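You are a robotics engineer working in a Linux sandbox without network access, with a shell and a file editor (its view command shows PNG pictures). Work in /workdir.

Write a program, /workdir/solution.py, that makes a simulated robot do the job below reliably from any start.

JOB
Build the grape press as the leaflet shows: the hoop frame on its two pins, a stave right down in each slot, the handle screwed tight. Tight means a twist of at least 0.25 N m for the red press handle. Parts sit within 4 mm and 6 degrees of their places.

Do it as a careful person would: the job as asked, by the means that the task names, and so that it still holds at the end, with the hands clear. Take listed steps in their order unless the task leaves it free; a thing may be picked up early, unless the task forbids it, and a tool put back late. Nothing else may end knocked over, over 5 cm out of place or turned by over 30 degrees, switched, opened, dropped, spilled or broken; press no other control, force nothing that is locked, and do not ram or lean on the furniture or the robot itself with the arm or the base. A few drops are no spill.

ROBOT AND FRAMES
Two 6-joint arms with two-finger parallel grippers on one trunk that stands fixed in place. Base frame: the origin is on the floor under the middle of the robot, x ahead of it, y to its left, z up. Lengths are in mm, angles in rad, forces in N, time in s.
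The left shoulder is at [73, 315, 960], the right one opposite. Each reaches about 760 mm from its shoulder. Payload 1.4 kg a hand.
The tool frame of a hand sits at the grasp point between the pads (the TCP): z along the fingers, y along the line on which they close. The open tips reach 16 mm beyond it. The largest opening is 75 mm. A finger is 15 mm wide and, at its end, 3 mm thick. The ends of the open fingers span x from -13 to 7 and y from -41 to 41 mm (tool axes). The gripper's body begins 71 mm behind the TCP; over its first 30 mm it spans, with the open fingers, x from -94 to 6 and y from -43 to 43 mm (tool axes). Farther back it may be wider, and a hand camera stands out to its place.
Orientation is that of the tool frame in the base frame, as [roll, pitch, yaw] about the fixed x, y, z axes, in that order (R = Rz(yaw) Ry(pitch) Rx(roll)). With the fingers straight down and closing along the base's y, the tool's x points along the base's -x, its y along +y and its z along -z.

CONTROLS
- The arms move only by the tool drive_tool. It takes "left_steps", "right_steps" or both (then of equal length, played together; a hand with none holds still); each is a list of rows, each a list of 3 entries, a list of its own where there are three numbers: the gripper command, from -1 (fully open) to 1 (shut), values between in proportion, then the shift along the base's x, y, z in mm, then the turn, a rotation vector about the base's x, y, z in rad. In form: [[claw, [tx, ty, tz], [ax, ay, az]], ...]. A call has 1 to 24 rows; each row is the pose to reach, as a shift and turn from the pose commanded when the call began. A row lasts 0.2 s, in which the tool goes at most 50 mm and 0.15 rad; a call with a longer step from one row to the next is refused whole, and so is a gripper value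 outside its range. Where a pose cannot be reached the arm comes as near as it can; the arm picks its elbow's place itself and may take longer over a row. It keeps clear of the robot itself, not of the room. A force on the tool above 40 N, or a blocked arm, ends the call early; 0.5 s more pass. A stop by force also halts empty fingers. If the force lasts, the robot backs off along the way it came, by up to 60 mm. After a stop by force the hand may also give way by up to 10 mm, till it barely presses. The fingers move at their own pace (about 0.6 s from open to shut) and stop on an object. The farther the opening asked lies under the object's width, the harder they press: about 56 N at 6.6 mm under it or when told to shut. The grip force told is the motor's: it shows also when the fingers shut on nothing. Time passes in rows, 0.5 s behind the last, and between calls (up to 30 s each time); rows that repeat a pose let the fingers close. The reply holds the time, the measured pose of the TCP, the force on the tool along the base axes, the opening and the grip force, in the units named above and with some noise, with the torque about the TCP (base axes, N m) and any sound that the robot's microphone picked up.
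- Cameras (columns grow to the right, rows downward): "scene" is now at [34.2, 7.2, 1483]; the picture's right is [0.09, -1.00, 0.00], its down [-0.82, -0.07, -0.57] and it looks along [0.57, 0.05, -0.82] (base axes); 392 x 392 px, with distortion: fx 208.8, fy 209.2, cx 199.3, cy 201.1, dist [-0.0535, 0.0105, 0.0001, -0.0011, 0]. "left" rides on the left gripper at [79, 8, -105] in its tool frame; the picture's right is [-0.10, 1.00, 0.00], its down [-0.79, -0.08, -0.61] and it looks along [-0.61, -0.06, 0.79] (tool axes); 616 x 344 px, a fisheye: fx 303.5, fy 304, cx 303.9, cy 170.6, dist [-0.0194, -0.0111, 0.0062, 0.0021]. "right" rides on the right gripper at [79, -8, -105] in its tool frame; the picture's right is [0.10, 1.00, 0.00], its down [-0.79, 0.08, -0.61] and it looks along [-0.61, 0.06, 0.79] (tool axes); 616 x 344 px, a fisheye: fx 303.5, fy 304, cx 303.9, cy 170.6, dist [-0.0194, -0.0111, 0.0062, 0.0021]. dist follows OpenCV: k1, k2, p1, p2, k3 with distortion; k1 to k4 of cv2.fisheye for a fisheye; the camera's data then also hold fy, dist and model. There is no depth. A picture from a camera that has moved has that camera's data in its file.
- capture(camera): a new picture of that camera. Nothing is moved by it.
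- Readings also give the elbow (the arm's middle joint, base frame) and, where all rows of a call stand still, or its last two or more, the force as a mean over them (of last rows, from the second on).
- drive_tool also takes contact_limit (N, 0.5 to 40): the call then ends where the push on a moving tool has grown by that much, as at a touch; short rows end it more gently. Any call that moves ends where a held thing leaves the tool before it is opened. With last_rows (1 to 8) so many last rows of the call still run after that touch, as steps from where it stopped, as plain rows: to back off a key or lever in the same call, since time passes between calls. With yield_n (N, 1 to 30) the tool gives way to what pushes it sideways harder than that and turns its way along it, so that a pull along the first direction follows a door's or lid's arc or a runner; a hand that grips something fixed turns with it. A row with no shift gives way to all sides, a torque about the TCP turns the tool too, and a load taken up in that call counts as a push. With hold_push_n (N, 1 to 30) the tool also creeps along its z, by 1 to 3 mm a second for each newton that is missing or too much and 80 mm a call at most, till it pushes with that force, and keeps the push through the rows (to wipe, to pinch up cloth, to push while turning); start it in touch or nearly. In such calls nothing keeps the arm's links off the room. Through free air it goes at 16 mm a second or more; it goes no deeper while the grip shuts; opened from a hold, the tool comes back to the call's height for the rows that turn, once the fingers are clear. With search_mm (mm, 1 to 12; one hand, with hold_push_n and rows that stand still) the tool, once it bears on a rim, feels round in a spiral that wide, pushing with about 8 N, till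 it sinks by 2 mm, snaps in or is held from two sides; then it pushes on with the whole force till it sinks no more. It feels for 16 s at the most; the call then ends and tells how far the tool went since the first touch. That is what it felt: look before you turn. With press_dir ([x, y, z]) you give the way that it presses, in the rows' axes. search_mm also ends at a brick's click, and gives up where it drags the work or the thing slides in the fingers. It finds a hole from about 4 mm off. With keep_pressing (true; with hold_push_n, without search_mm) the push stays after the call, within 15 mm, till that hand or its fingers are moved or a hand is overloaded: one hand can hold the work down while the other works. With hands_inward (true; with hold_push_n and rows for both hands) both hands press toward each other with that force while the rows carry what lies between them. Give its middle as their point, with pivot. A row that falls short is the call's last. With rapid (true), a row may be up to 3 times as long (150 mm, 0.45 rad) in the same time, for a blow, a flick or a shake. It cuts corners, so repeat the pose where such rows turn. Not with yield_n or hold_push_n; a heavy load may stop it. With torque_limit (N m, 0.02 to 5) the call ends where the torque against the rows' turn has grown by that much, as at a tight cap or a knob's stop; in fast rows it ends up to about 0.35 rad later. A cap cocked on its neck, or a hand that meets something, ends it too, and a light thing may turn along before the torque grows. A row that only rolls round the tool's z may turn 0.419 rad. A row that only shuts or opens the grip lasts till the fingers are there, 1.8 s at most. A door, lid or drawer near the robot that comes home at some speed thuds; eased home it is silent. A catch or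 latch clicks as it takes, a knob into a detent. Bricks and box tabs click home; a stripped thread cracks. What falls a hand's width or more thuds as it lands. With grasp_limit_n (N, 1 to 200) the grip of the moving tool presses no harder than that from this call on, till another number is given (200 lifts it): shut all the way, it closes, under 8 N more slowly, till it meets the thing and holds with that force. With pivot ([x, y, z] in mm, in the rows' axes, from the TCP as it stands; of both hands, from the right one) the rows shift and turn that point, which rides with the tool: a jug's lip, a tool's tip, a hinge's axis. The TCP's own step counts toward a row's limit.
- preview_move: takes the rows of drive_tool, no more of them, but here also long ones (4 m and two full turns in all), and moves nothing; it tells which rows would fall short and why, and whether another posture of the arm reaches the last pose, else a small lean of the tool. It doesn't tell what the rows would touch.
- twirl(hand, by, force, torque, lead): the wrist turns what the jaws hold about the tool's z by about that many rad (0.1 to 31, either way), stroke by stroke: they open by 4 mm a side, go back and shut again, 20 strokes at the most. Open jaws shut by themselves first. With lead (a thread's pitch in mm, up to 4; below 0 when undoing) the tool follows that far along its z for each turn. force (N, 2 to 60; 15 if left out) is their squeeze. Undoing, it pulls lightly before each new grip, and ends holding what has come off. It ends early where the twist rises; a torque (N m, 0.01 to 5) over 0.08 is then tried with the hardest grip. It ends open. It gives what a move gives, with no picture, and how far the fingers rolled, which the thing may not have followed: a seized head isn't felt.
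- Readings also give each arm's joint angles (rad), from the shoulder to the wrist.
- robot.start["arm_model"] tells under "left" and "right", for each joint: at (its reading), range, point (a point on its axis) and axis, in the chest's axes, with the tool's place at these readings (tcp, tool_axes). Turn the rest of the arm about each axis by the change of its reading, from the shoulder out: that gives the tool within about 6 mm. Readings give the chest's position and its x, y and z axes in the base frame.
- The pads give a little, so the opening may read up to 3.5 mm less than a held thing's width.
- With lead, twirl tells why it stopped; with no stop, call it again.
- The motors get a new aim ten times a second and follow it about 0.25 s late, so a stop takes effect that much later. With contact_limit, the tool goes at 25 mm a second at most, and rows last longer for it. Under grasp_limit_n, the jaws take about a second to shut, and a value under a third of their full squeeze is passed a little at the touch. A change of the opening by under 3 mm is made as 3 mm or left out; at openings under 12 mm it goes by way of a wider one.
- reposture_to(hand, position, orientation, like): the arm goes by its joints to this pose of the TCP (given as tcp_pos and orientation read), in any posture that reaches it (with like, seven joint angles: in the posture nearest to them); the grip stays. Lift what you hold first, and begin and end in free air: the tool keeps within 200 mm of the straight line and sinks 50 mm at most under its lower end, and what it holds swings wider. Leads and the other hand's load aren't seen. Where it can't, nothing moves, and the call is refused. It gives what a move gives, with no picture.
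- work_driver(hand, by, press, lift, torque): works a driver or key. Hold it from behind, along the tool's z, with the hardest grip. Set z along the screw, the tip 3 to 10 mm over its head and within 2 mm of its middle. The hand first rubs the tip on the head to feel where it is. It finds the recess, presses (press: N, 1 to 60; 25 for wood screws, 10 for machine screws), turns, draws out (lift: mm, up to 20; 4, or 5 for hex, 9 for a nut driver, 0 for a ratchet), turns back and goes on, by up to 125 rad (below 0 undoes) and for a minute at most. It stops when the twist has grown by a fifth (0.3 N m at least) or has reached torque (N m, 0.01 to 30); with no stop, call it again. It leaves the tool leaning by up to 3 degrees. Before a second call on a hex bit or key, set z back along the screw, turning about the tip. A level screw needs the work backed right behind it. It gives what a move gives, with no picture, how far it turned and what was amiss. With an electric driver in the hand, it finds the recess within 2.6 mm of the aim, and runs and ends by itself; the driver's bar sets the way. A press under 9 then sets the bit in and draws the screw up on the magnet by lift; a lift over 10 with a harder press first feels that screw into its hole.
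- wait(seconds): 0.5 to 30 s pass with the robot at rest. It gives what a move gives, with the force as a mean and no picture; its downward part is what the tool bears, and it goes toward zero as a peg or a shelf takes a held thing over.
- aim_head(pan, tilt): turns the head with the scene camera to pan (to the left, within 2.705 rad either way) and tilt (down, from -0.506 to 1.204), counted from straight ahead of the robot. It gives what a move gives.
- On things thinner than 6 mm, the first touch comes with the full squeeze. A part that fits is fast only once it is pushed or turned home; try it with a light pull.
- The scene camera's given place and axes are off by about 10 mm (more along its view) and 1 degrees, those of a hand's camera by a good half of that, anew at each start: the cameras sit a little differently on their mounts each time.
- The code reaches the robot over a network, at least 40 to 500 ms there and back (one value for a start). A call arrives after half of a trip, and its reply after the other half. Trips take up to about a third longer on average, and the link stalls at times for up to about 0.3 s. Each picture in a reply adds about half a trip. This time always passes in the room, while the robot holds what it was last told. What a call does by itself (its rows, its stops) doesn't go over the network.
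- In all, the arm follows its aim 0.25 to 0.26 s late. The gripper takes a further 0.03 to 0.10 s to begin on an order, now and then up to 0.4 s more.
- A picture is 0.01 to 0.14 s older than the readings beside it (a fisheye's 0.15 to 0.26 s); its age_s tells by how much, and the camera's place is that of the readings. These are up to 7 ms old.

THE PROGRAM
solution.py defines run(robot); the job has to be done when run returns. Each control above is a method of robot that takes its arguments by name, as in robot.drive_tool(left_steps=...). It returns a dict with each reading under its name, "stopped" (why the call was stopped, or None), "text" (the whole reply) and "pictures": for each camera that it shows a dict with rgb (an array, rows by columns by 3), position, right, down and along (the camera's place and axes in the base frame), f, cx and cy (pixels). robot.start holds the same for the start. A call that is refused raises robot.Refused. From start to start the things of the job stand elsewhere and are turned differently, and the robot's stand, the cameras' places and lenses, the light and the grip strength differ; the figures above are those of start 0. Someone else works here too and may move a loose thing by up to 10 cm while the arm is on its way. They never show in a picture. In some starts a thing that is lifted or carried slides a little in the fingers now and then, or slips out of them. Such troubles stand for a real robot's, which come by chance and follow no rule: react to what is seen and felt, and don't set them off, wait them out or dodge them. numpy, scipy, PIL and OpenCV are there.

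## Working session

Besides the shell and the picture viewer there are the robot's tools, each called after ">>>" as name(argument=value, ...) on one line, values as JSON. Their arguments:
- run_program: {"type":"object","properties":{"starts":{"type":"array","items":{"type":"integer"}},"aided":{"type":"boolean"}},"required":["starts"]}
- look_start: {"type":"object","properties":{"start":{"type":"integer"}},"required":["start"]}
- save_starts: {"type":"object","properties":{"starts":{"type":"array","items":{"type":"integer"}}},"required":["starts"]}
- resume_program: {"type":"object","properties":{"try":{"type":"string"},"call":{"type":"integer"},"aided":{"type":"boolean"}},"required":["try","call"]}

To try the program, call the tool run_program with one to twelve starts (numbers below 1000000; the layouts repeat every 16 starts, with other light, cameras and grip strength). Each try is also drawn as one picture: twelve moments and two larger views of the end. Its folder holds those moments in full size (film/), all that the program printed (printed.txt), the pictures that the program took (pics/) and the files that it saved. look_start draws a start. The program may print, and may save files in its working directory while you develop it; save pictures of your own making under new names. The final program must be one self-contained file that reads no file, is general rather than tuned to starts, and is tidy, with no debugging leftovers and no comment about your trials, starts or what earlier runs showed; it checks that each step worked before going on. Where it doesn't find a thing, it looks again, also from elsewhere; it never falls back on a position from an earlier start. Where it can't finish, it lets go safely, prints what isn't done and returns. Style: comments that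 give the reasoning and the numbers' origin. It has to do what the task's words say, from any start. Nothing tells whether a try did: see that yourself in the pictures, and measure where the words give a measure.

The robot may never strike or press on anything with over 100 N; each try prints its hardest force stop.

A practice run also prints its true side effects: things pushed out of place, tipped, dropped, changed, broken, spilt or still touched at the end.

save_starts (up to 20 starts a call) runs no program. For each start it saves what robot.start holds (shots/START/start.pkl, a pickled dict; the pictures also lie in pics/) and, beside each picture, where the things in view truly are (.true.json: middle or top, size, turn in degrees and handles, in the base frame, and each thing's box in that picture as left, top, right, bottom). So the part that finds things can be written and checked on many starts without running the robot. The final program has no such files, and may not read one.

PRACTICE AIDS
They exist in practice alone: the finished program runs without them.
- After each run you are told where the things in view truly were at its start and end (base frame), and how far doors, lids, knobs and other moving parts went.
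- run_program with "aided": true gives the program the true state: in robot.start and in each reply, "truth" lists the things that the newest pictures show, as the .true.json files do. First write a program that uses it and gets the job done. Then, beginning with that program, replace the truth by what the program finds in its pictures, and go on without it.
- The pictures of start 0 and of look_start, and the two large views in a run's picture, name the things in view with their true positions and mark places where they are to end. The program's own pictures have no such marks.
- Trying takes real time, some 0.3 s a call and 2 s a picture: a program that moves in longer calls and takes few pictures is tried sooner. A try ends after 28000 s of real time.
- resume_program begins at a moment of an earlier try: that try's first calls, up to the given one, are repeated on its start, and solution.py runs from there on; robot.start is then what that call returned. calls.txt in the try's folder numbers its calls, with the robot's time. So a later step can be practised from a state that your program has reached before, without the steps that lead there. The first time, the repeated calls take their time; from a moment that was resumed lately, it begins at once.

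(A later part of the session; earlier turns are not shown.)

>>> run_program(starts=[360,361,362,363])

```text
start 360: the program ran to its end; ended at 1452 s after 757 calls; force stops 0; side effects: none; picture: runs/097_start360/film.png
truly, at the start (base frame, mm): grape press base middle [584.0, 41.0, 830.0], turned -92.0 degrees; steel strainer middle [594.0, -207.0, 751.0], turned -77.0 degrees; round pressing board middle [620.0, -389.0, 755.0], turned -74.0 degrees; pressing block middle [441.0, -275.0, 749.0], turned -46.0 degrees; pressing block middle [453.0, -162.0, 749.0], turned -115.0 degrees; pressing block middle [384.0, -103.0, 749.0], turned -92.0 degrees; brass thrust collar middle [489.0, -405.0, 751.0], turned 98.0 degrees; slotted hoop frame middle [588.0, 312.0, 782.0], turned -87.0 degrees; oak stave middle [371.0, 436.0, 802.0], turned -86.0 degrees; oak stave middle [374.0, 394.0, 802.0], turned -86.0 degrees; oak stave middle [377.0, 352.0, 802.0], turned -86.0 degrees; oak stave middle [380.0, 310.0, 802.0], turned -86.0 degrees; oak stave middle [384.0, 268.0, 802.0], turned -86.0 degrees; oak stave middle [387.0, 226.0, 802.0], turned -86.0 degrees; oak stave middle [423.0, 440.0, 802.0], turned -86.0 degrees; oak stave middle [426.0, 398.0, 802.0], turned -86.0 degrees
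truly, at the end (base frame, mm): grape press base middle [436.0, 20.0, 830.0], turned -88.0 degrees; steel strainer middle [445.0, 20.0, 785.0], turned -42.0 degrees; round pressing board middle [447.0, 20.0, 811.0], turned -29.0 degrees; pressing block middle [447.0, 20.0, 853.0], turned 5.0 degrees; pressing block middle [446.0, 20.0, 835.0], turned -88.0 degrees; pressing block middle [447.0, 21.0, 871.0], turned -63.0 degrees; brass thrust collar middle [447.0, 21.0, 891.0], turned 148.0 degrees; slotted hoop frame middle [447.0, 21.0, 816.0], turned -88.0 degrees; oak stave middle [448.0, -47.0, 832.0], turned -178.0 degrees; oak stave middle [506.0, -11.0, 832.0], turned -118.0 degrees; oak stave middle [505.0, 56.0, 832.0], turned 122.0 degrees; oak stave middle [444.0, 88.0, 832.0], turned -178.0 degrees; oak stave middle [387.0, 53.0, 832.0], turned -118.0 degrees; oak stave middle [389.0, -15.0, 832.0], turned -58.0 degrees; oak stave middle [482.0, -37.0, 832.0], turned -148.0 degrees; oak stave middle [514.0, 23.0, 832.0], turned -88.0 degrees
The press is built.

start 361: the program ran to its end; ended at 1516 s after 774 calls; force stops 0; side effects: none; picture: runs/097_start361/film.png
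truly, at the start (base frame, mm): grape press base middle [410.0, -409.0, 830.0], turned -135.0 degrees; steel strainer middle [376.0, -653.0, 751.0], turned 42.0 degrees; round pressing board middle [282.0, -785.0, 755.0], turned 148.0 degrees; pressing block middle [253.0, -551.0, 749.0], turned 120.0 degrees; pressing block middle [122.0, -516.0, 749.0], turned 8.0 degrees; pressing block middle [253.0, -324.0, 749.0], turned -141.0 degrees; brass thrust collar middle [183.0, -636.0, 751.0], turned -36.0 degrees; slotted hoop frame middle [642.0, -267.0, 782.0], turned -152.0 degrees; oak stave middle [588.0, -17.0, 802.0], turned -132.0 degrees; oak stave middle [560.0, -48.0, 802.0], turned -132.0 degrees; oak stave middle [532.0, -80.0, 802.0], turned -132.0 degrees; oak stave middle [504.0, -111.0, 802.0], turned -132.0 degrees; oak stave middle [476.0, -142.0, 802.0], turned -132.0 degrees; oak stave middle [448.0, -173.0, 802.0], turned -132.0 degrees; oak stave middle [627.0, -52.0, 802.0], turned -132.0 degrees; oak stave middle [599.0, -83.0, 802.0], turned -132.0 degrees
truly, at the end (base frame, mm): grape press base middle [410.0, -409.0, 830.0], turned -135.0 degrees; steel strainer middle [417.0, -416.0, 785.0], turned 73.0 degrees; round pressing board middle [417.0, -415.0, 811.0], turned -154.0 degrees; pressing block middle [418.0, -416.0, 853.0], turned 136.0 degrees; pressing block middle [418.0, -418.0, 871.0], turned 42.0 degrees; pressing block middle [419.0, -416.0, 835.0], turned 43.0 degrees; brass thrust collar middle [417.0, -416.0, 891.0], turned 9.0 degrees; slotted hoop frame middle [418.0, -416.0, 816.0], turned -135.0 degrees; oak stave middle [370.0, -465.0, 832.0], turned 135.0 degrees; oak stave middle [401.0, -482.0, 832.0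], turned 165.0 degrees; oak stave middle [466.0, -465.0, 832.0], turned -135.0 degrees; oak stave middle [483.0, -398.0, 832.0], turned 105.0 degrees; oak stave middle [435.0, -351.0, 832.0], turned 165.0 degrees; oak stave middle [353.0, -399.0, 832.0], turned -105.0 degrees; oak stave middle [370.0, -369.0, 832.0], turned -135.0 degrees; oak stave middle [436.0, -482.0, 832.0], turned -165.0 degrees
frame: stopped in row 7 (right hand): the held thing left the tool; the commanded pose is now the measured one
handle: stopped in row 6 (right hand): the held thing left the tool; the commanded pose is now the measured one
The press is built.

start 362: the program ran to its end; ended at 1419 s after 731 calls; force stops 0; side effects: none; picture: runs/097_start362/film.png
truly, at the start (base frame, mm): grape press base middle [527.0, -7.0, 830.0], turned -96.0 degrees; steel strainer middle [620.0, -208.0, 751.0], turned -97.0 degrees; round pressing board middle [702.0, -409.0, 755.0], turned -30.0 degrees; pressing block middle [499.0, -209.0, 749.0], turned -93.0 degrees; pressing block middle [434.0, -223.0, 749.0], turned -90.0 degrees; pressing block middle [350.0, -171.0, 749.0], turned 88.0 degrees; brass thrust collar middle [543.0, -335.0, 751.0], turned -169.0 degrees; slotted hoop frame middle [606.0, 295.0, 782.0], turned -95.0 degrees; oak stave middle [408.0, 384.0, 802.0], turned -90.0 degrees; oak stave middle [408.0, 342.0, 802.0], turned -90.0 degrees; oak stave middle [407.0, 300.0, 802.0], turned -90.0 degrees; oak stave middle [407.0, 258.0, 802.0], turned -90.0 degrees; oak stave middle [407.0, 216.0, 802.0], turned -90.0 degrees; oak stave middle [407.0, 174.0, 802.0], turned -90.0 degrees; oak stave middle [460.0, 384.0, 802.0],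 turned -90.0 degrees; oak stave middle [460.0, 342.0, 802.0], turned -90.0 degrees
truly, at the end (base frame, mm): grape press base middle [455.0, -4.0, 830.0], turned -94.0 degrees; steel strainer middle [464.0, -4.0, 785.0], turned -74.0 degrees; round pressing board middle [465.0, -5.0, 811.0], turned 9.0 degrees; pressing block middle [464.0, -4.0, 853.0], turned 176.0 degrees; pressing block middle [465.0, -4.0, 871.0], turned -97.0 degrees; pressing block middle [465.0, -5.0, 835.0], turned 83.0 degrees; brass thrust collar middle [464.0, -4.0, 891.0], turned -125.0 degrees; slotted hoop frame middle [466.0, -4.0, 816.0], turned -94.0 degrees; oak stave middle [460.0, -71.0, 832.0], turned 176.0 degrees; oak stave middle [522.0, -42.0, 832.0], turned -124.0 degrees; oak stave middle [526.0, 26.0, 832.0], turned -64.0 degrees; oak stave middle [504.0, 52.0, 832.0], turned -34.0 degrees; oak stave middle [409.0, 34.0, 832.0], turned -124.0 degrees; oak stave middle [404.0, -33.0, 832.0], turned -64.0 degrees; oak stave middle [495.0, -65.0, 832.0], turned -154.0 degrees; oak stave middle [533.0, -9.0, 832.0], turned -94.0 degrees
The press is built.

start 363: the program ran to its end; ended at 1577 s after 789 calls; force stops 0; side effects: none; picture: runs/097_start363/film.png
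truly, at the start (base frame, mm): grape press base middle [586.0, -104.0, 830.0], turned -98.0 degrees; steel strainer middle [670.0, -305.0, 751.0], turned -90.0 degrees; round pressing board middle [757.0, -455.0, 755.0], turned 54.0 degrees; pressing block middle [554.0, -309.0, 749.0], turned -83.0 degrees; pressing block middle [498.0, -295.0, 749.0], turned -90.0 degrees; pressing block middle [420.0, -299.0, 749.0], turned 100.0 degrees; brass thrust collar middle [622.0, -464.0, 751.0], turned -73.0 degrees; slotted hoop frame middle [655.0, 157.0, 782.0], turned -95.0 degrees; oak stave middle [461.0, 312.0, 802.0], turned -93.0 degrees; oak stave middle [458.0, 270.0, 802.0], turned -93.0 degrees; oak stave middle [456.0, 228.0, 802.0], turned -93.0 degrees; oak stave middle [454.0, 186.0, 802.0], turned -93.0 degrees; oak stave middle [452.0, 144.0, 802.0], turned -93.0 degrees; oak stave middle [450.0, 102.0, 802.0], turned -93.0 degrees; oak stave middle [512.0, 309.0, 802.0], turned -93.0 degrees; oak stave middle [510.0, 267.0, 802.0], turned -93.0 degrees
truly, at the end (base frame, mm): grape press base middle [490.0, -70.0, 830.0], turned -103.0 degrees; steel strainer middle [500.0, -72.0, 785.0], turned -61.0 degrees; round pressing board middle [500.0, -72.0, 811.0], turned 98.0 degrees; pressing block middle [502.0, -74.0, 871.0], turned 75.0 degrees; pressing block middle [502.0, -73.0, 835.0], turned -101.0 degrees; pressing block middle [501.0, -73.0, 853.0], turned 166.0 degrees; brass thrust collar middle [502.0, -73.0, 891.0], turned -22.0 degrees; slotted hoop frame middle [501.0, -72.0, 816.0], turned -103.0 degrees; oak stave middle [520.0, -137.0, 832.0], turned -163.0 degrees; oak stave middle [567.0, -87.0, 832.0], turned -103.0 degrees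; oak stave middle [547.0, -22.0, 832.0], turned -43.0 degrees; oak stave middle [485.0, -138.0, 832.0], turned 167.0 degrees; oak stave middle [566.0, -52.0, 832.0], turned -73.0 degrees; oak stave middle [436.0, -91.0, 832.0], turned -73.0 degrees; oak stave middle [550.0, -118.0, 832.0], turned -133.0 degrees; oak stave middle [482.0, -7.0, 832.0], turned -163.0 degrees
stave 7: stopped in row 5 (left hand): the held thing left the tool; the commanded pose is now the measured one
handle: stopped in row 6 (right hand): the held thing left the tool; the commanded pose is now the measured one
The press is built.
```

```bash
cd /workdir && ls runs | tail -8 && cat runs/097_start360/printed.txt | tail -30 && tail -5 runs/097_start360/calls.txt && diff solution.py /tmp/solution_096.py && echo same
```

```text
096_start356
096_start357
096_start358
096_start359
097_start360
097_start361
097_start362
097_start363
The press is built.
753 1442.4 s drive_tool
754 1442.5 s capture
755 1444.9 s drive_tool
756 1448.4 s drive_tool
757 1451.6 s drive_tool
same
```

```bash
cd /workdir && cat src/h_job.py
```

```text
# ----------------------------------------------------------------------------------------------
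# The job
# ----------------------------------------------------------------------------------------------

BLOCKS = [(86.0, 0.0), (104.0, np.pi / 2), (122.0, 0.0)]  # heights and yaws: each part lies on the one before, the blocks crosswise
HANDLE_Z = 162.0  # the top of the collar
# Where a fingertip presses on a part that isn't down: how far from its middle, and how high.
PRESS_AT = {'strainer': (24.0, 3.4), 'board': (28.0, 15.4), 'block': (20.0, 18.0), 'collar': (13.0, 22.0), 'frame': (74.0, FRAME_TOP)}
# The job allows 4 mm and 6 degrees. Parts are put right from the first of these figures on, and refused beyond the second;
# a block that the staves keep the fingers from, beyond the third.
HIGH, ASKEW = (3.0, 4.0), (0.055, 0.075, np.radians(6.0))
CRANK = np.array([-2.0, 0.0, 2.0])  # the spot of the shut fingers that bears on the handle's rod; nearer the tips they ride over it
CRANK_AT = 42.0  # from the spindle: between the hub and the ball


def misfit(part, place):
    """By how much a part stands higher than its place, leans, and is turned."""
    off = inv(place.local) @ part.local
    return off[2, 3], np.linalg.norm(off[:2, 2]), wrap(bearing(off[:3, 0]), np.pi)


class Job(Mover):
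    """The leaflet's steps."""

    def __init__(self, robot):
        super().__init__(robot)
        self.setbacks = 0  # in the present step

    @property
    def base(self):
        return self.world.one('base')

    def survey(self):
        """Finds all parts with the head's camera, and sets each arm's camera right against them."""
        world = self.world
        for arm in self.arms:
            self.park(arm)
        world.discover(world.survey_view())
        for base, arm in itertools.product(world.all('base'), self.arms):
            self.back = base.at @ toward(world.ahead) + 20.0
            for _ in self.inspect(arm, base.at + 40.0 * UP, (380.0, 450.0, 520.0)):
                view, seen = world.look(arm, base)
                if base in seen:
                    world.discover(view)
                    break
        self.search()
        self.back = self.base.at @ toward(world.ahead) + 20.0
        self.top = np.concatenate([hull(world.table(surely=True))] + [body.footprint() for body in world.standing()])

    def best_shift(self):
        """Where to slide the base, and the small parts that lie in that way.

        The arm that takes the staves must reach all slots, which it does well up to 500 mm from the spindle and
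        hardly at 560. The other parts can be handed over if their arm is too far, but that takes time."""
        world, base = self.world, self.base
        shifts = np.r_[np.zeros((1, 3)), np.mgrid[-240.0:240.0:12.0, -240.0:240.0:12.0, 0:1].reshape(3, -1).T]
        spots, far = base.at + shifts, np.linalg.norm(shifts, axis=1)
        stave_arm = self.nearest_arm(world.one('rack').at)
        parts_arm = self.nearest_arm(np.mean([body.at for body in world.standing() if body.kind in SMALL], 0))
        cost = (2.0 * (np.maximum(stave_arm.distance(spots) - 485.0, 0.0) / 50.0) ** 2 + 1.2 * ramp(parts_arm.distance(spots), 505.0, 600.0)
                + 0.2 * (far > 0.0) + 0.002 * far)
        cost[(depth_in(self.top, spots) < PAN_RADIUS) & (far > 0.0)] = np.inf  # its feet stand under the rim
        hits = in_the_way(world, base, shifts, 20.0)
        best = np.argmin(cost + sum(np.where(hit, 0.25 if other.kind in SMALL else np.inf, 0.0) for other, hit in hits.items()))
        return shifts[best], [other for other, hit in hits.items() if hit[best]]

    def bring_base(self):
        base = self.base
        for _ in range(10):
            shift, blockers = self.best_shift()
            # A pull is good to about 15 mm, so a short one pays only at the end of the reach.
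            if np.linalg.norm(shift) < (25.0 if self.nearest_arm(base.at).distance(base.at) < 525.0 else 10.0):
                return
            if blockers:
                swept = hull([base.footprint() + along * shift[:2] + 16.0 * toward(a)[:2] for along in (0, 1) for a in yaws(90, 360)])
                if not (any(self.set_aside(part, None, [swept]) for part in blockers) or any(map(self.drag, blockers))):
                    raise Setback(f'there is no room for the {blockers[0].kind} that is in the way of the base')
            elif not self.pull(base, base.at + shift):
                raise Setback('the base cannot be pulled nearer')

    def loose(self, kind):
        return [part for part in self.world.all(kind) if part.parent is not self.base]

    def set_upright(self, kind):
        """Gets the parts of the kind that have fallen over on their feet again."""
        for _ in range(6):
            fallen = [part for part in self.loose(kind) if part.kind != kind]
            if not fallen:
                return
            (self.stand_up if kind == 'stave' else self.tip_over)(fallen[0])
        raise Setback(f'the {kind} does not stay upright')

    def install(self, kind, place, order):
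        """Brings a part of the kind to the place, unless one is there, and sees to it that it sits right."""
        if self.placed(kind, place) is None:
            if not self.loose(kind):
                raise Setback(f'no {kind} is to be found')
            self.set_upright(kind)
            for body in [self.base] + self.loose(kind):
                if body in self.world.unturned:
                    self.see(self.nearest_arm(body.at), body)
            parts = sorted(self.loose(kind), key=order)
            first = self.setbacks // 2 % len(parts)  # after two setbacks another is tried, which also clears the view of this one
            self.put(self.fetch(parts[first:] + parts[:first], place), place)
        self.put_right(self.placed(kind, place), place)

    def put_right(self, part, place):
        """Presses down or puts in anew a part that doesn't sit right."""
        if part not in self.world.sure:
            self.expect(part, place, wrap(part.yaw - bearing(pose_of(place)[:3, 0])))
            self.see(self.nearest_arm(part.at), part, hanging=place.entry - 10.0)
        for tries in range(6):
            high, tilt, _ = misfit(part, place)
            if high < HIGH[tries > 0] and tilt < (0.035 if part.kind == 'frame' else 0.07):  # the wide frame leans least
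                return
            if tries % 3 < 2:
                self.press_down(part, place)
            elif (grip := self.take(part, place)) is not None:
                self.put(grip, place)
        raise Setback(f'the {part.kind} does not sit right')

    def press_down(self, part, place):
        def options():
            inward = [bearing(arm.axis - part.at) for arm in self.arms]
            if part.kind == 'stave':
                points = [apply(part.T, [0.0, 0.0, STAVE_LENGTH])]
            else:
                points = [apply(part.T, PRESS_AT[part.kind][0] * toward(angle) + PRESS_AT[part.kind][1] * UP) for angle in yaws(180, 360)]
            return [(tilt, tips_at(point, angle + np.pi + swing, tilt), np.zeros(3))
                    for point in points for angle in inward for swing in (0.0, -0.6, 0.6) for tilt in TILTS[:9]]

        touched = self.touch(part, options, 0.0, ignore=[part])
        if touched is None:
            raise Setback(f'the {part.kind} stands too high and is out of reach')
        arm = touched[0]
        for force in (3.0, 6.0):
            arm.follow([arm.solve(arm.T)] * 3, wrench_of(-force * UP, arm.T[:3, :3] @ TIPS))
        arm.follow([arm.solve(arm.T)] * 2)
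        arm.slide(45.0 * UP)
        self.expect(part, place, wrap(part.yaw - bearing(pose_of(place)[:3, 0])))
        self.see(arm, part, hanging=place.entry - 10.0)

    def square(self, place):
        """Turns the block that is in the place about the spindle, by its end. Returns whether there was a way."""
        block, holds = self.placed('block', place), [Hold(0.0, x, 0.0, 10.0, 34.0, 45.0) for x in (-30.0, -35.0, -24.0, 29.0)]
        off = misfit(block, place)[2]
        rest = off - np.clip(off, -0.06, 0.06)  # that much the closing fingers take out by themselves
        touched = self.touch(self.base, lambda: [(0.5 * tilt, spun(pose_of(place), turn + rest) @ tool_on(hold, tilt), np.zeros(3))
                                                 for hold in holds for turn in BOTH_WAYS for tilt in TILTS[:-2]], holds[0].opening)
        if touched is None:
            return False
        arm = touched[0]
        arm.open_to(holds[0].width - 2.0)
        with contextlib.suppress(Setback):  # at the end of the reach, what has been gained is kept
            if rest:
                arm.swing(self.base.at, -rest)
        arm.open_to(holds[0].opening)
        for carried_along in self.world.all('block'):
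            if carried_along.parent is self.base and carried_along.at[2] > block.at[2]:
                self.world.put(carried_along, spun(carried_along.T, -off), self.base, doubt(0.6, 0.5, 0.3, 5.0))
        self.expect(block, place)
        arm.rise(SPINDLE_TOP - 15.0 - place.local[2, 3])
        return True

    def on_spindle(self, kind, z, yaw=0.0):
        entry = SPINDLE_TOP + 10.0 - z
        return Place(self.base, upright(0.0, 0.0, z, yaw), entry, min(66.0, entry - 30.0), ALIKE[kind])

    def stack(self, kind, z, yaw=0.0):
        # The part nearest to the base is most in the way.
        self.install(kind, self.on_spindle(kind, z, yaw), lambda part: np.linalg.norm(part.at - self.base.at))

    def turn_of(self, place):
        """Looks by how much the block in the place has been turned out of it."""
        block, arm = self.placed('block', place), self.nearest_arm(self.base.at)
        self.world.put(block, spun(pose_of(place), misfit(block, place)[2]), self.base, doubt(0.6, 0.5, 0.3, 5.0))
        try:
            self.see(arm, block)
        except Setback:
            self.world.unturned.add(block)
            self.see(arm, block)
        return misfit(block, place)[2]

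    def line_up(self, count):
        """Sees that so many blocks lie in line. Fingers pass close by them, and whatever turns one may turn the others."""
        places = [self.on_spindle('block', z, yaw) for z, yaw in BLOCKS[:count]]
        walled_in = not self.loose('stave')
        suspect = not walled_in
        for tries in range(8):
            offs = [0.0] + [self.turn_of(place) for place in places[:0:-1]][::-1]  # from the top down, for each hides the next
            # Walled in by the staves, the lowest shows only when well out of line. It is then sought only if the middle one has turned.
            suspect = suspect or abs(offs[1]) > ASKEW[1]
            if suspect:
                with contextlib.suppress(Setback):
                    offs[0] = self.turn_of(places[0])
            # The top block has the narrower limit, since the handle may yet turn it by 2 degrees.
            askew = [k for k, off in enumerate(offs) if abs(off) > ASKEW[tries > 0 or k < 2]]
            for k in askew:
                if self.square(places[k]):
                    break
                # The fingers get down to a lower block only past a top block that is turned alike.
                if abs(offs[k]) > ASKEW[1 + walled_in]:
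                    self.square(places[-1]._replace(local=spun(places[-1].local, offs[k])))
                    break
            else:
                return
        raise Setback('the blocks do not stay in line')

    def set_block(self, k):
        self.stack('block', *BLOCKS[k])
        self.line_up(k + 1)

    def seat_frame(self):
        self.world.unturned.add(self.base)  # the pins leave little room for an error in its yaw
        place = Place(self.base, upright(0.0, 0.0, PAN_FLOOR), SPINDLE_TOP + 11.0 - PAN_FLOOR, 0.0, BOTH_WAYS, 5.5)
        self.install('frame', place, id)
        # On its pins the frame has the base's yaw, and shows it far better than the spout does.
        riders = {part: part.T for part in self.world.bodies if part.parent is self.base}
        self.base.place(spun(self.base.T, misfit(self.world.one('frame'), place)[2]))
        for part, T in riders.items():
            part.place(T, self.base)

    def set_stave(self, slot):
        # The staves nearest to the base are kept for last: only they may be within reach of both arms.
        self.install('stave', slots(self.base)[slot], lambda part: -np.linalg.norm(part.at - self.base.at))

    def start_handle(self):
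        """Sets the handle on the spindle's tip and turns it on, pressing lightly, as far as the wrist goes."""
        place = Place(self.base, upright(0.0, 0.0, HANDLE_Z), SPINDLE_TOP + 10.0 - HANDLE_Z, 10.0, ANY_WAY)
        if self.placed('handle', place) is not None:
            return
        self.set_upright('handle')
        grip = self.fetch([self.world.one('handle')], place)
        arm, room = grip.arm, Room(self.world, grip.arm)

        def cost(turn):
            poses = [self.tool_over(grip._replace(place_turn=turn), place, lift) for lift in (8.0, place.entry)]
            return awkwardness(arm, poses) if room.gap(poses[0], grip.hold.opening) > 3.0 else np.inf

        limit = cost(grip.place_turn) + 0.7
        last, first = (list(itertools.takewhile(lambda turn: cost(turn) <= limit, grip.place_turn + way * yaws(5, 65)))[-1] for way in (-1, 1))
        self.enter(grip._replace(place_turn=first), place, 20.0)  # it comes to rest on the thread after 16 mm
        on = shifted(arm.pose_at(arm.aim), -arm.shortfall()[2] * UP)
        about = upright(*self.base.at)
        with contextlib.suppress(Setback):  # once on the thread, it must not be lifted again
            arm.follow([arm.aim] + [arm.solve(spun(about, -turn) @ inv(about) @ on) for turn in np.arange(0.0, first - last, 0.075)], wrench_of(-3.0 * UP))
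            arm.follow([arm.aim])
        here = upright(0.0, 0.0, arm.load.at[2] - TABLE_Z, arm.load.yaw - self.base.yaw)
        self.let_go(grip._replace(place_turn=0.0), place._replace(local=here, entry=0.0))

    def crank_pose(self, arm, angle, z, tilt):
        R = tool_axes(bearing(self.base.at - arm.axis), tilt)
        return pose(R, self.base.at + CRANK_AT * toward(angle) + (z + HANDLE_ARM_Z) * UP - R @ CRANK)

    def crank_angle(self, arm):
        return bearing(apply(arm.T, CRANK) - self.base.at)

    def engage(self):
        """Lowers shut fingers midway between the rods, behind the one that runs away from the arm or to its left.
        Returns the arm, the fingers' angle about the spindle and their tilt."""
        handle, arm = self.world.one('handle'), self.nearest_arm(self.base.at)
        if handle in self.world.unturned:
            self.see(arm, handle)
        z, heading, room = handle.local[2, 3], bearing(self.base.at - arm.axis), Room(self.world, arm, ignore=[handle, *self.arms])
        # At about 40 degrees the hand's body passes over the hub, and its camera over the staves.
        for tilt in np.radians([40, 35, 45, 30, 50, 25]):
            circle = [self.crank_pose(arm, angle, HANDLE_Z, tilt) for angle in yaws(30, 360)]
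            if awkwardness(arm, circle) < 1.0 and min(room.gap(T, 0.0) for T in circle) > 3.0:
                break
        else:
            raise Setback('the fingers cannot go round the spindle')
        angle = heading + 0.2 + (handle.yaw - heading - 0.2) % np.pi + np.pi / 2
        self.travel(arm, self.crank_pose(arm, angle, z + 45.0, tilt), 0.0)
        if arm.slide(-45.0 * UP, insist=2.0)[2] < -5.0:
            arm.slide(45.0 * UP)
            self.world.unturned.add(handle)
            raise Setback('the fingers came down on the handle')
        return arm, angle, tilt

    def engaged(self, arm, z):
        """Whether the fingers are still on the circle on which they bear on a rod of the handle at the height z."""
        spot = apply(arm.T, CRANK) - self.base.at
        return abs(np.hypot(*spot[:2]) - CRANK_AT) < 10.0 and spot[2] - z - HANDLE_ARM_Z < 7.5

    def disengage(self, arm, tilt):
        handle, angle = self.world.one('handle'), self.crank_angle(arm)
        z = handle.local[2, 3]
        arm.follow([arm.solve(self.crank_pose(arm, angle + back, z, tilt)) for back in (0.0, 0.0, 0.2, 0.4)])
        arm.slide(45.0 * UP)
        self.world.unturned.add(handle)
        self.see(arm, handle)

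    def follow_handle(self, arm, z):
        """The rod lies about 0.35 rad ahead of the middle of the fingers that push it."""
        handle = self.world.one('handle')
        self.world.put(handle, upright(*self.base.at[:2], TABLE_Z + z, self.crank_angle(arm) - 0.35), self.base, doubt(0.5, 2.5, 0.7, 12.0))

    def run_down(self):
        """Cranks the handle round with the fingers till it stalls on the collar. The thread's pitch is 2 mm."""
        handle = self.world.one('handle')
        arm, angle, tilt = self.engage()
        heading, z = bearing(self.base.at - arm.axis), handle.local[2, 3]
        for eighth in range(1, 8 * 10):
            angles, z = angle - np.pi / 16 * np.arange(1, 5), max(z - 0.25, HANDLE_Z)
            # 2 N turn the free handle. Pulled toward the arm, the leaning fingers would ride up without a push down.
            forces = [2.0 * toward(a - np.pi / 2) for a in angles]
            arm.follow([arm.solve(self.crank_pose(arm, a, z, tilt)) for a in angles],
                       np.array([wrench_of(f + np.tan(tilt) * min(f @ toward(heading), 0.0) * UP) for f in forces]))
            angle = angles[-1]
            stalled = wrap(self.crank_angle(arm) - angle) > 0.45  # running free, they lag by 0.15 at most
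            if stalled or eighth % 8 == 0:
                self.follow_handle(arm, z)
            if stalled:
                break
            if eighth % 8 == 0:
                self.world.look(arm, handle)
                z = handle.local[2, 3]
        self.disengage(arm, tilt)
        if not stalled or abs(handle.local[2, 3] - HANDLE_Z) > 2.5:
            raise Setback('the handle has not come down on the collar')

    def tighten(self):
        """Pushes the rod with 12 N at 42 mm: twice the twist that is asked for, and too little to slide the base."""
        handle = self.world.one('handle')
        arm, angle, tilt = self.engage()
        angles = angle - np.linspace(0.0, np.pi / 2 - 0.35, 9)
        arm.follow([arm.solve(self.crank_pose(arm, a, HANDLE_Z, tilt)) for a in angles])
        angle = angles[-1]
        forces, before = [3.0, 6.0, 8.0, 10.0, 11.0, 12.0, 12.0, 12.0], np.nan
        while forces and self.engaged(arm, HANDLE_Z):
            force = forces.pop(0)
            arm.follow([arm.solve(self.crank_pose(arm, angle, HANDLE_Z, tilt))] * 2, wrench_of(force * toward(angle - 0.35 - np.pi / 2)))
            before, angle = angle, self.crank_angle(arm)
        held = self.engaged(arm, HANDLE_Z) and abs(wrap(angle - before)) < 0.08
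        self.follow_handle(arm, HANDLE_Z)
        self.disengage(arm, tilt)
        if not held or abs(handle.local[2, 3] - HANDLE_Z) > 2.5:
            raise Setback('the handle did not stand up to the push')

    def screw_tight(self):
        self.run_down()
        self.tighten()

    def steps(self):
        return ([('survey', self.survey, ()), ('base', self.bring_base, ()),
                 ('strainer', self.stack, ('strainer', 34.0)), ('board', self.stack, ('board', 56.0))]
                + [(f'block {k + 1}', self.set_block, (k,)) for k in range(3)]
                + [('frame', self.seat_frame, ()), ('blocks in line', self.line_up, (3,))]
                + [(f'stave {k + 1}', self.set_stave, (k,)) for k in range(12)]
                + [('blocks in line', self.line_up, (3,)), ('collar', self.stack, ('collar', 140.0)), ('handle', self.start_handle, ()),
                   ('handle tight', self.screw_tight, ())])

    def withdraw(self):
        for arm in self.arms:
            if arm not in self.parked:
                self.free_hand(arm)
        for arm in self.arms:
            self.park(arm)

    def recover(self):
        """Frees the hands, and finds anew what is not where it was."""
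        world, world.wanted = self.world, LOOSE
        self.withdraw()
        view, seen = world.look(None)
        world.sure -= {body for body in world.standing() if body not in seen}
        world.discover(view)
        self.search()
        self.seek_staves(pockets(world.one('rack')))
        self.seek_staves(slots(self.base))
        if not self.loose('stave'):  # one that has fallen on the table is best seen and reached when the rack is empty
            world.wanted = LOOSE + ('stave',) * len(POCKETS)
            world.discover(view)
            self.search()

    def attempt(self, name, step, arguments):
        """Does a step, with a fresh start after each setback. Returns whether it is done."""
        for setbacks, lean in enumerate(LEANS):
            self.setbacks, self.world.lean = setbacks, lean
            try:
                if setbacks and self.top is not None:
                    self.recover()
                step(*arguments)
                return True
            except Exception as trouble:  # foreseen or not, the safe way on is to put down, look and begin anew
                print(f'{name}: {trouble}')
        return False


def run(robot):
    job = Job(robot)
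    steps = job.steps()
    left = [name for name, _, _ in itertools.dropwhile(lambda step: job.attempt(*step), steps)]
    try:
        job.withdraw()
    except Setback as setback:
        print(f'withdrawing: {setback}')
    print('Not done: ' + ', '.join(left) if left else 'The press is built.')
```

```bash
cd /workdir && ls runs/097_start360 && ls runs/097_start360/pics | grep png | tail -45 | tr '\n' ' ' && cat dev/pv.py
```

```text
calls.txt
film
film.png
pics
printed.txt
solution.py
573_left.png 575_left.png 581_left.png 584_left.png 593_left.png 596_left.png 604_left.png 607_left.png 609_left.png 616_left.png 619_left.png 628_left.png 630_left.png 632_left.png 638_left.png 644_left.png 645_right.png 647_left.png 648_right.png 651_right.png 657_left.png 662_right.png 670_right.png 671_left.png 677_left.png 678_left.png 682_right.png 684_right.png 690_right.png 694_right.png 701_right.png 706_right.png 708_right.png 714_right.png 720_right.png 723_right.png 734_right.png 750_left.png 759_left.png 768_left.png 777_left.png 786_left.png 796_left.png 800_left.png 814_left.png # python dev/pv.py RUN c0 c1 [step] [scale] [cols]: pictures of a run between two call numbers -> dev/m.png
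import sys,glob,cv2,numpy as np
r='/workdir/runs/'+sys.argv[1]; c0,c1=int(sys.argv[2]),int(sys.argv[3])
step=int(sys.argv[4]) if len(sys.argv)>4 else 1
sc=float(sys.argv[5]) if len(sys.argv)>5 else .75
cols=int(sys.argv[6]) if len(sys.argv)>6 else 6
calls=[l.split() for l in open(r+'/calls.txt')]
caps=[(int(c[0]),float(c[1])) for c in calls if c[3].startswith(('capture','aim_head'))]
fs=sorted(glob.glob(r+'/pics/*.png'),key=lambda f:int(f.split('/')[-1].split('_')[0]))[3:]
if len(caps)!=len(fs): caps=[(int(c[0]),float(c[1])) for c in calls if c[3].startswith('capture')]
print(len(caps),len(fs))
ims=[]
for c,f in [(c,f) for c,f in zip(caps,fs) if c0<=c[0]<=c1][::step]:
    im=cv2.imread(f)
    im=cv2.resize(im[20:357],(400,344)) if 'scene' in f else im[::-1,::-1][:,110:510]
    im=(255*(im/255.)**.7).astype(np.uint8)
    im=cv2.resize(im,None,fx=sc,fy=sc,interpolation=cv2.INTER_AREA if sc<1 else cv2.INTER_CUBIC)
    cv2.putText(im,f"c{c[0]} {f.split('/')[-1][:-4]}",(4,16),0,.55,(0,255,255),2)
    ims.append(im)
while len(ims)%cols: ims.append(ims[0]*0)
cv2.imwrite('/workdir/dev/m.png',np.vstack([np.hstack(ims[i:i+cols]) for i in range(0,len(ims),cols)]))
```

```bash
cd /workdir && python dev/pv.py 097_start360 570 757 1 0.75 6
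```

```text
177 177
```

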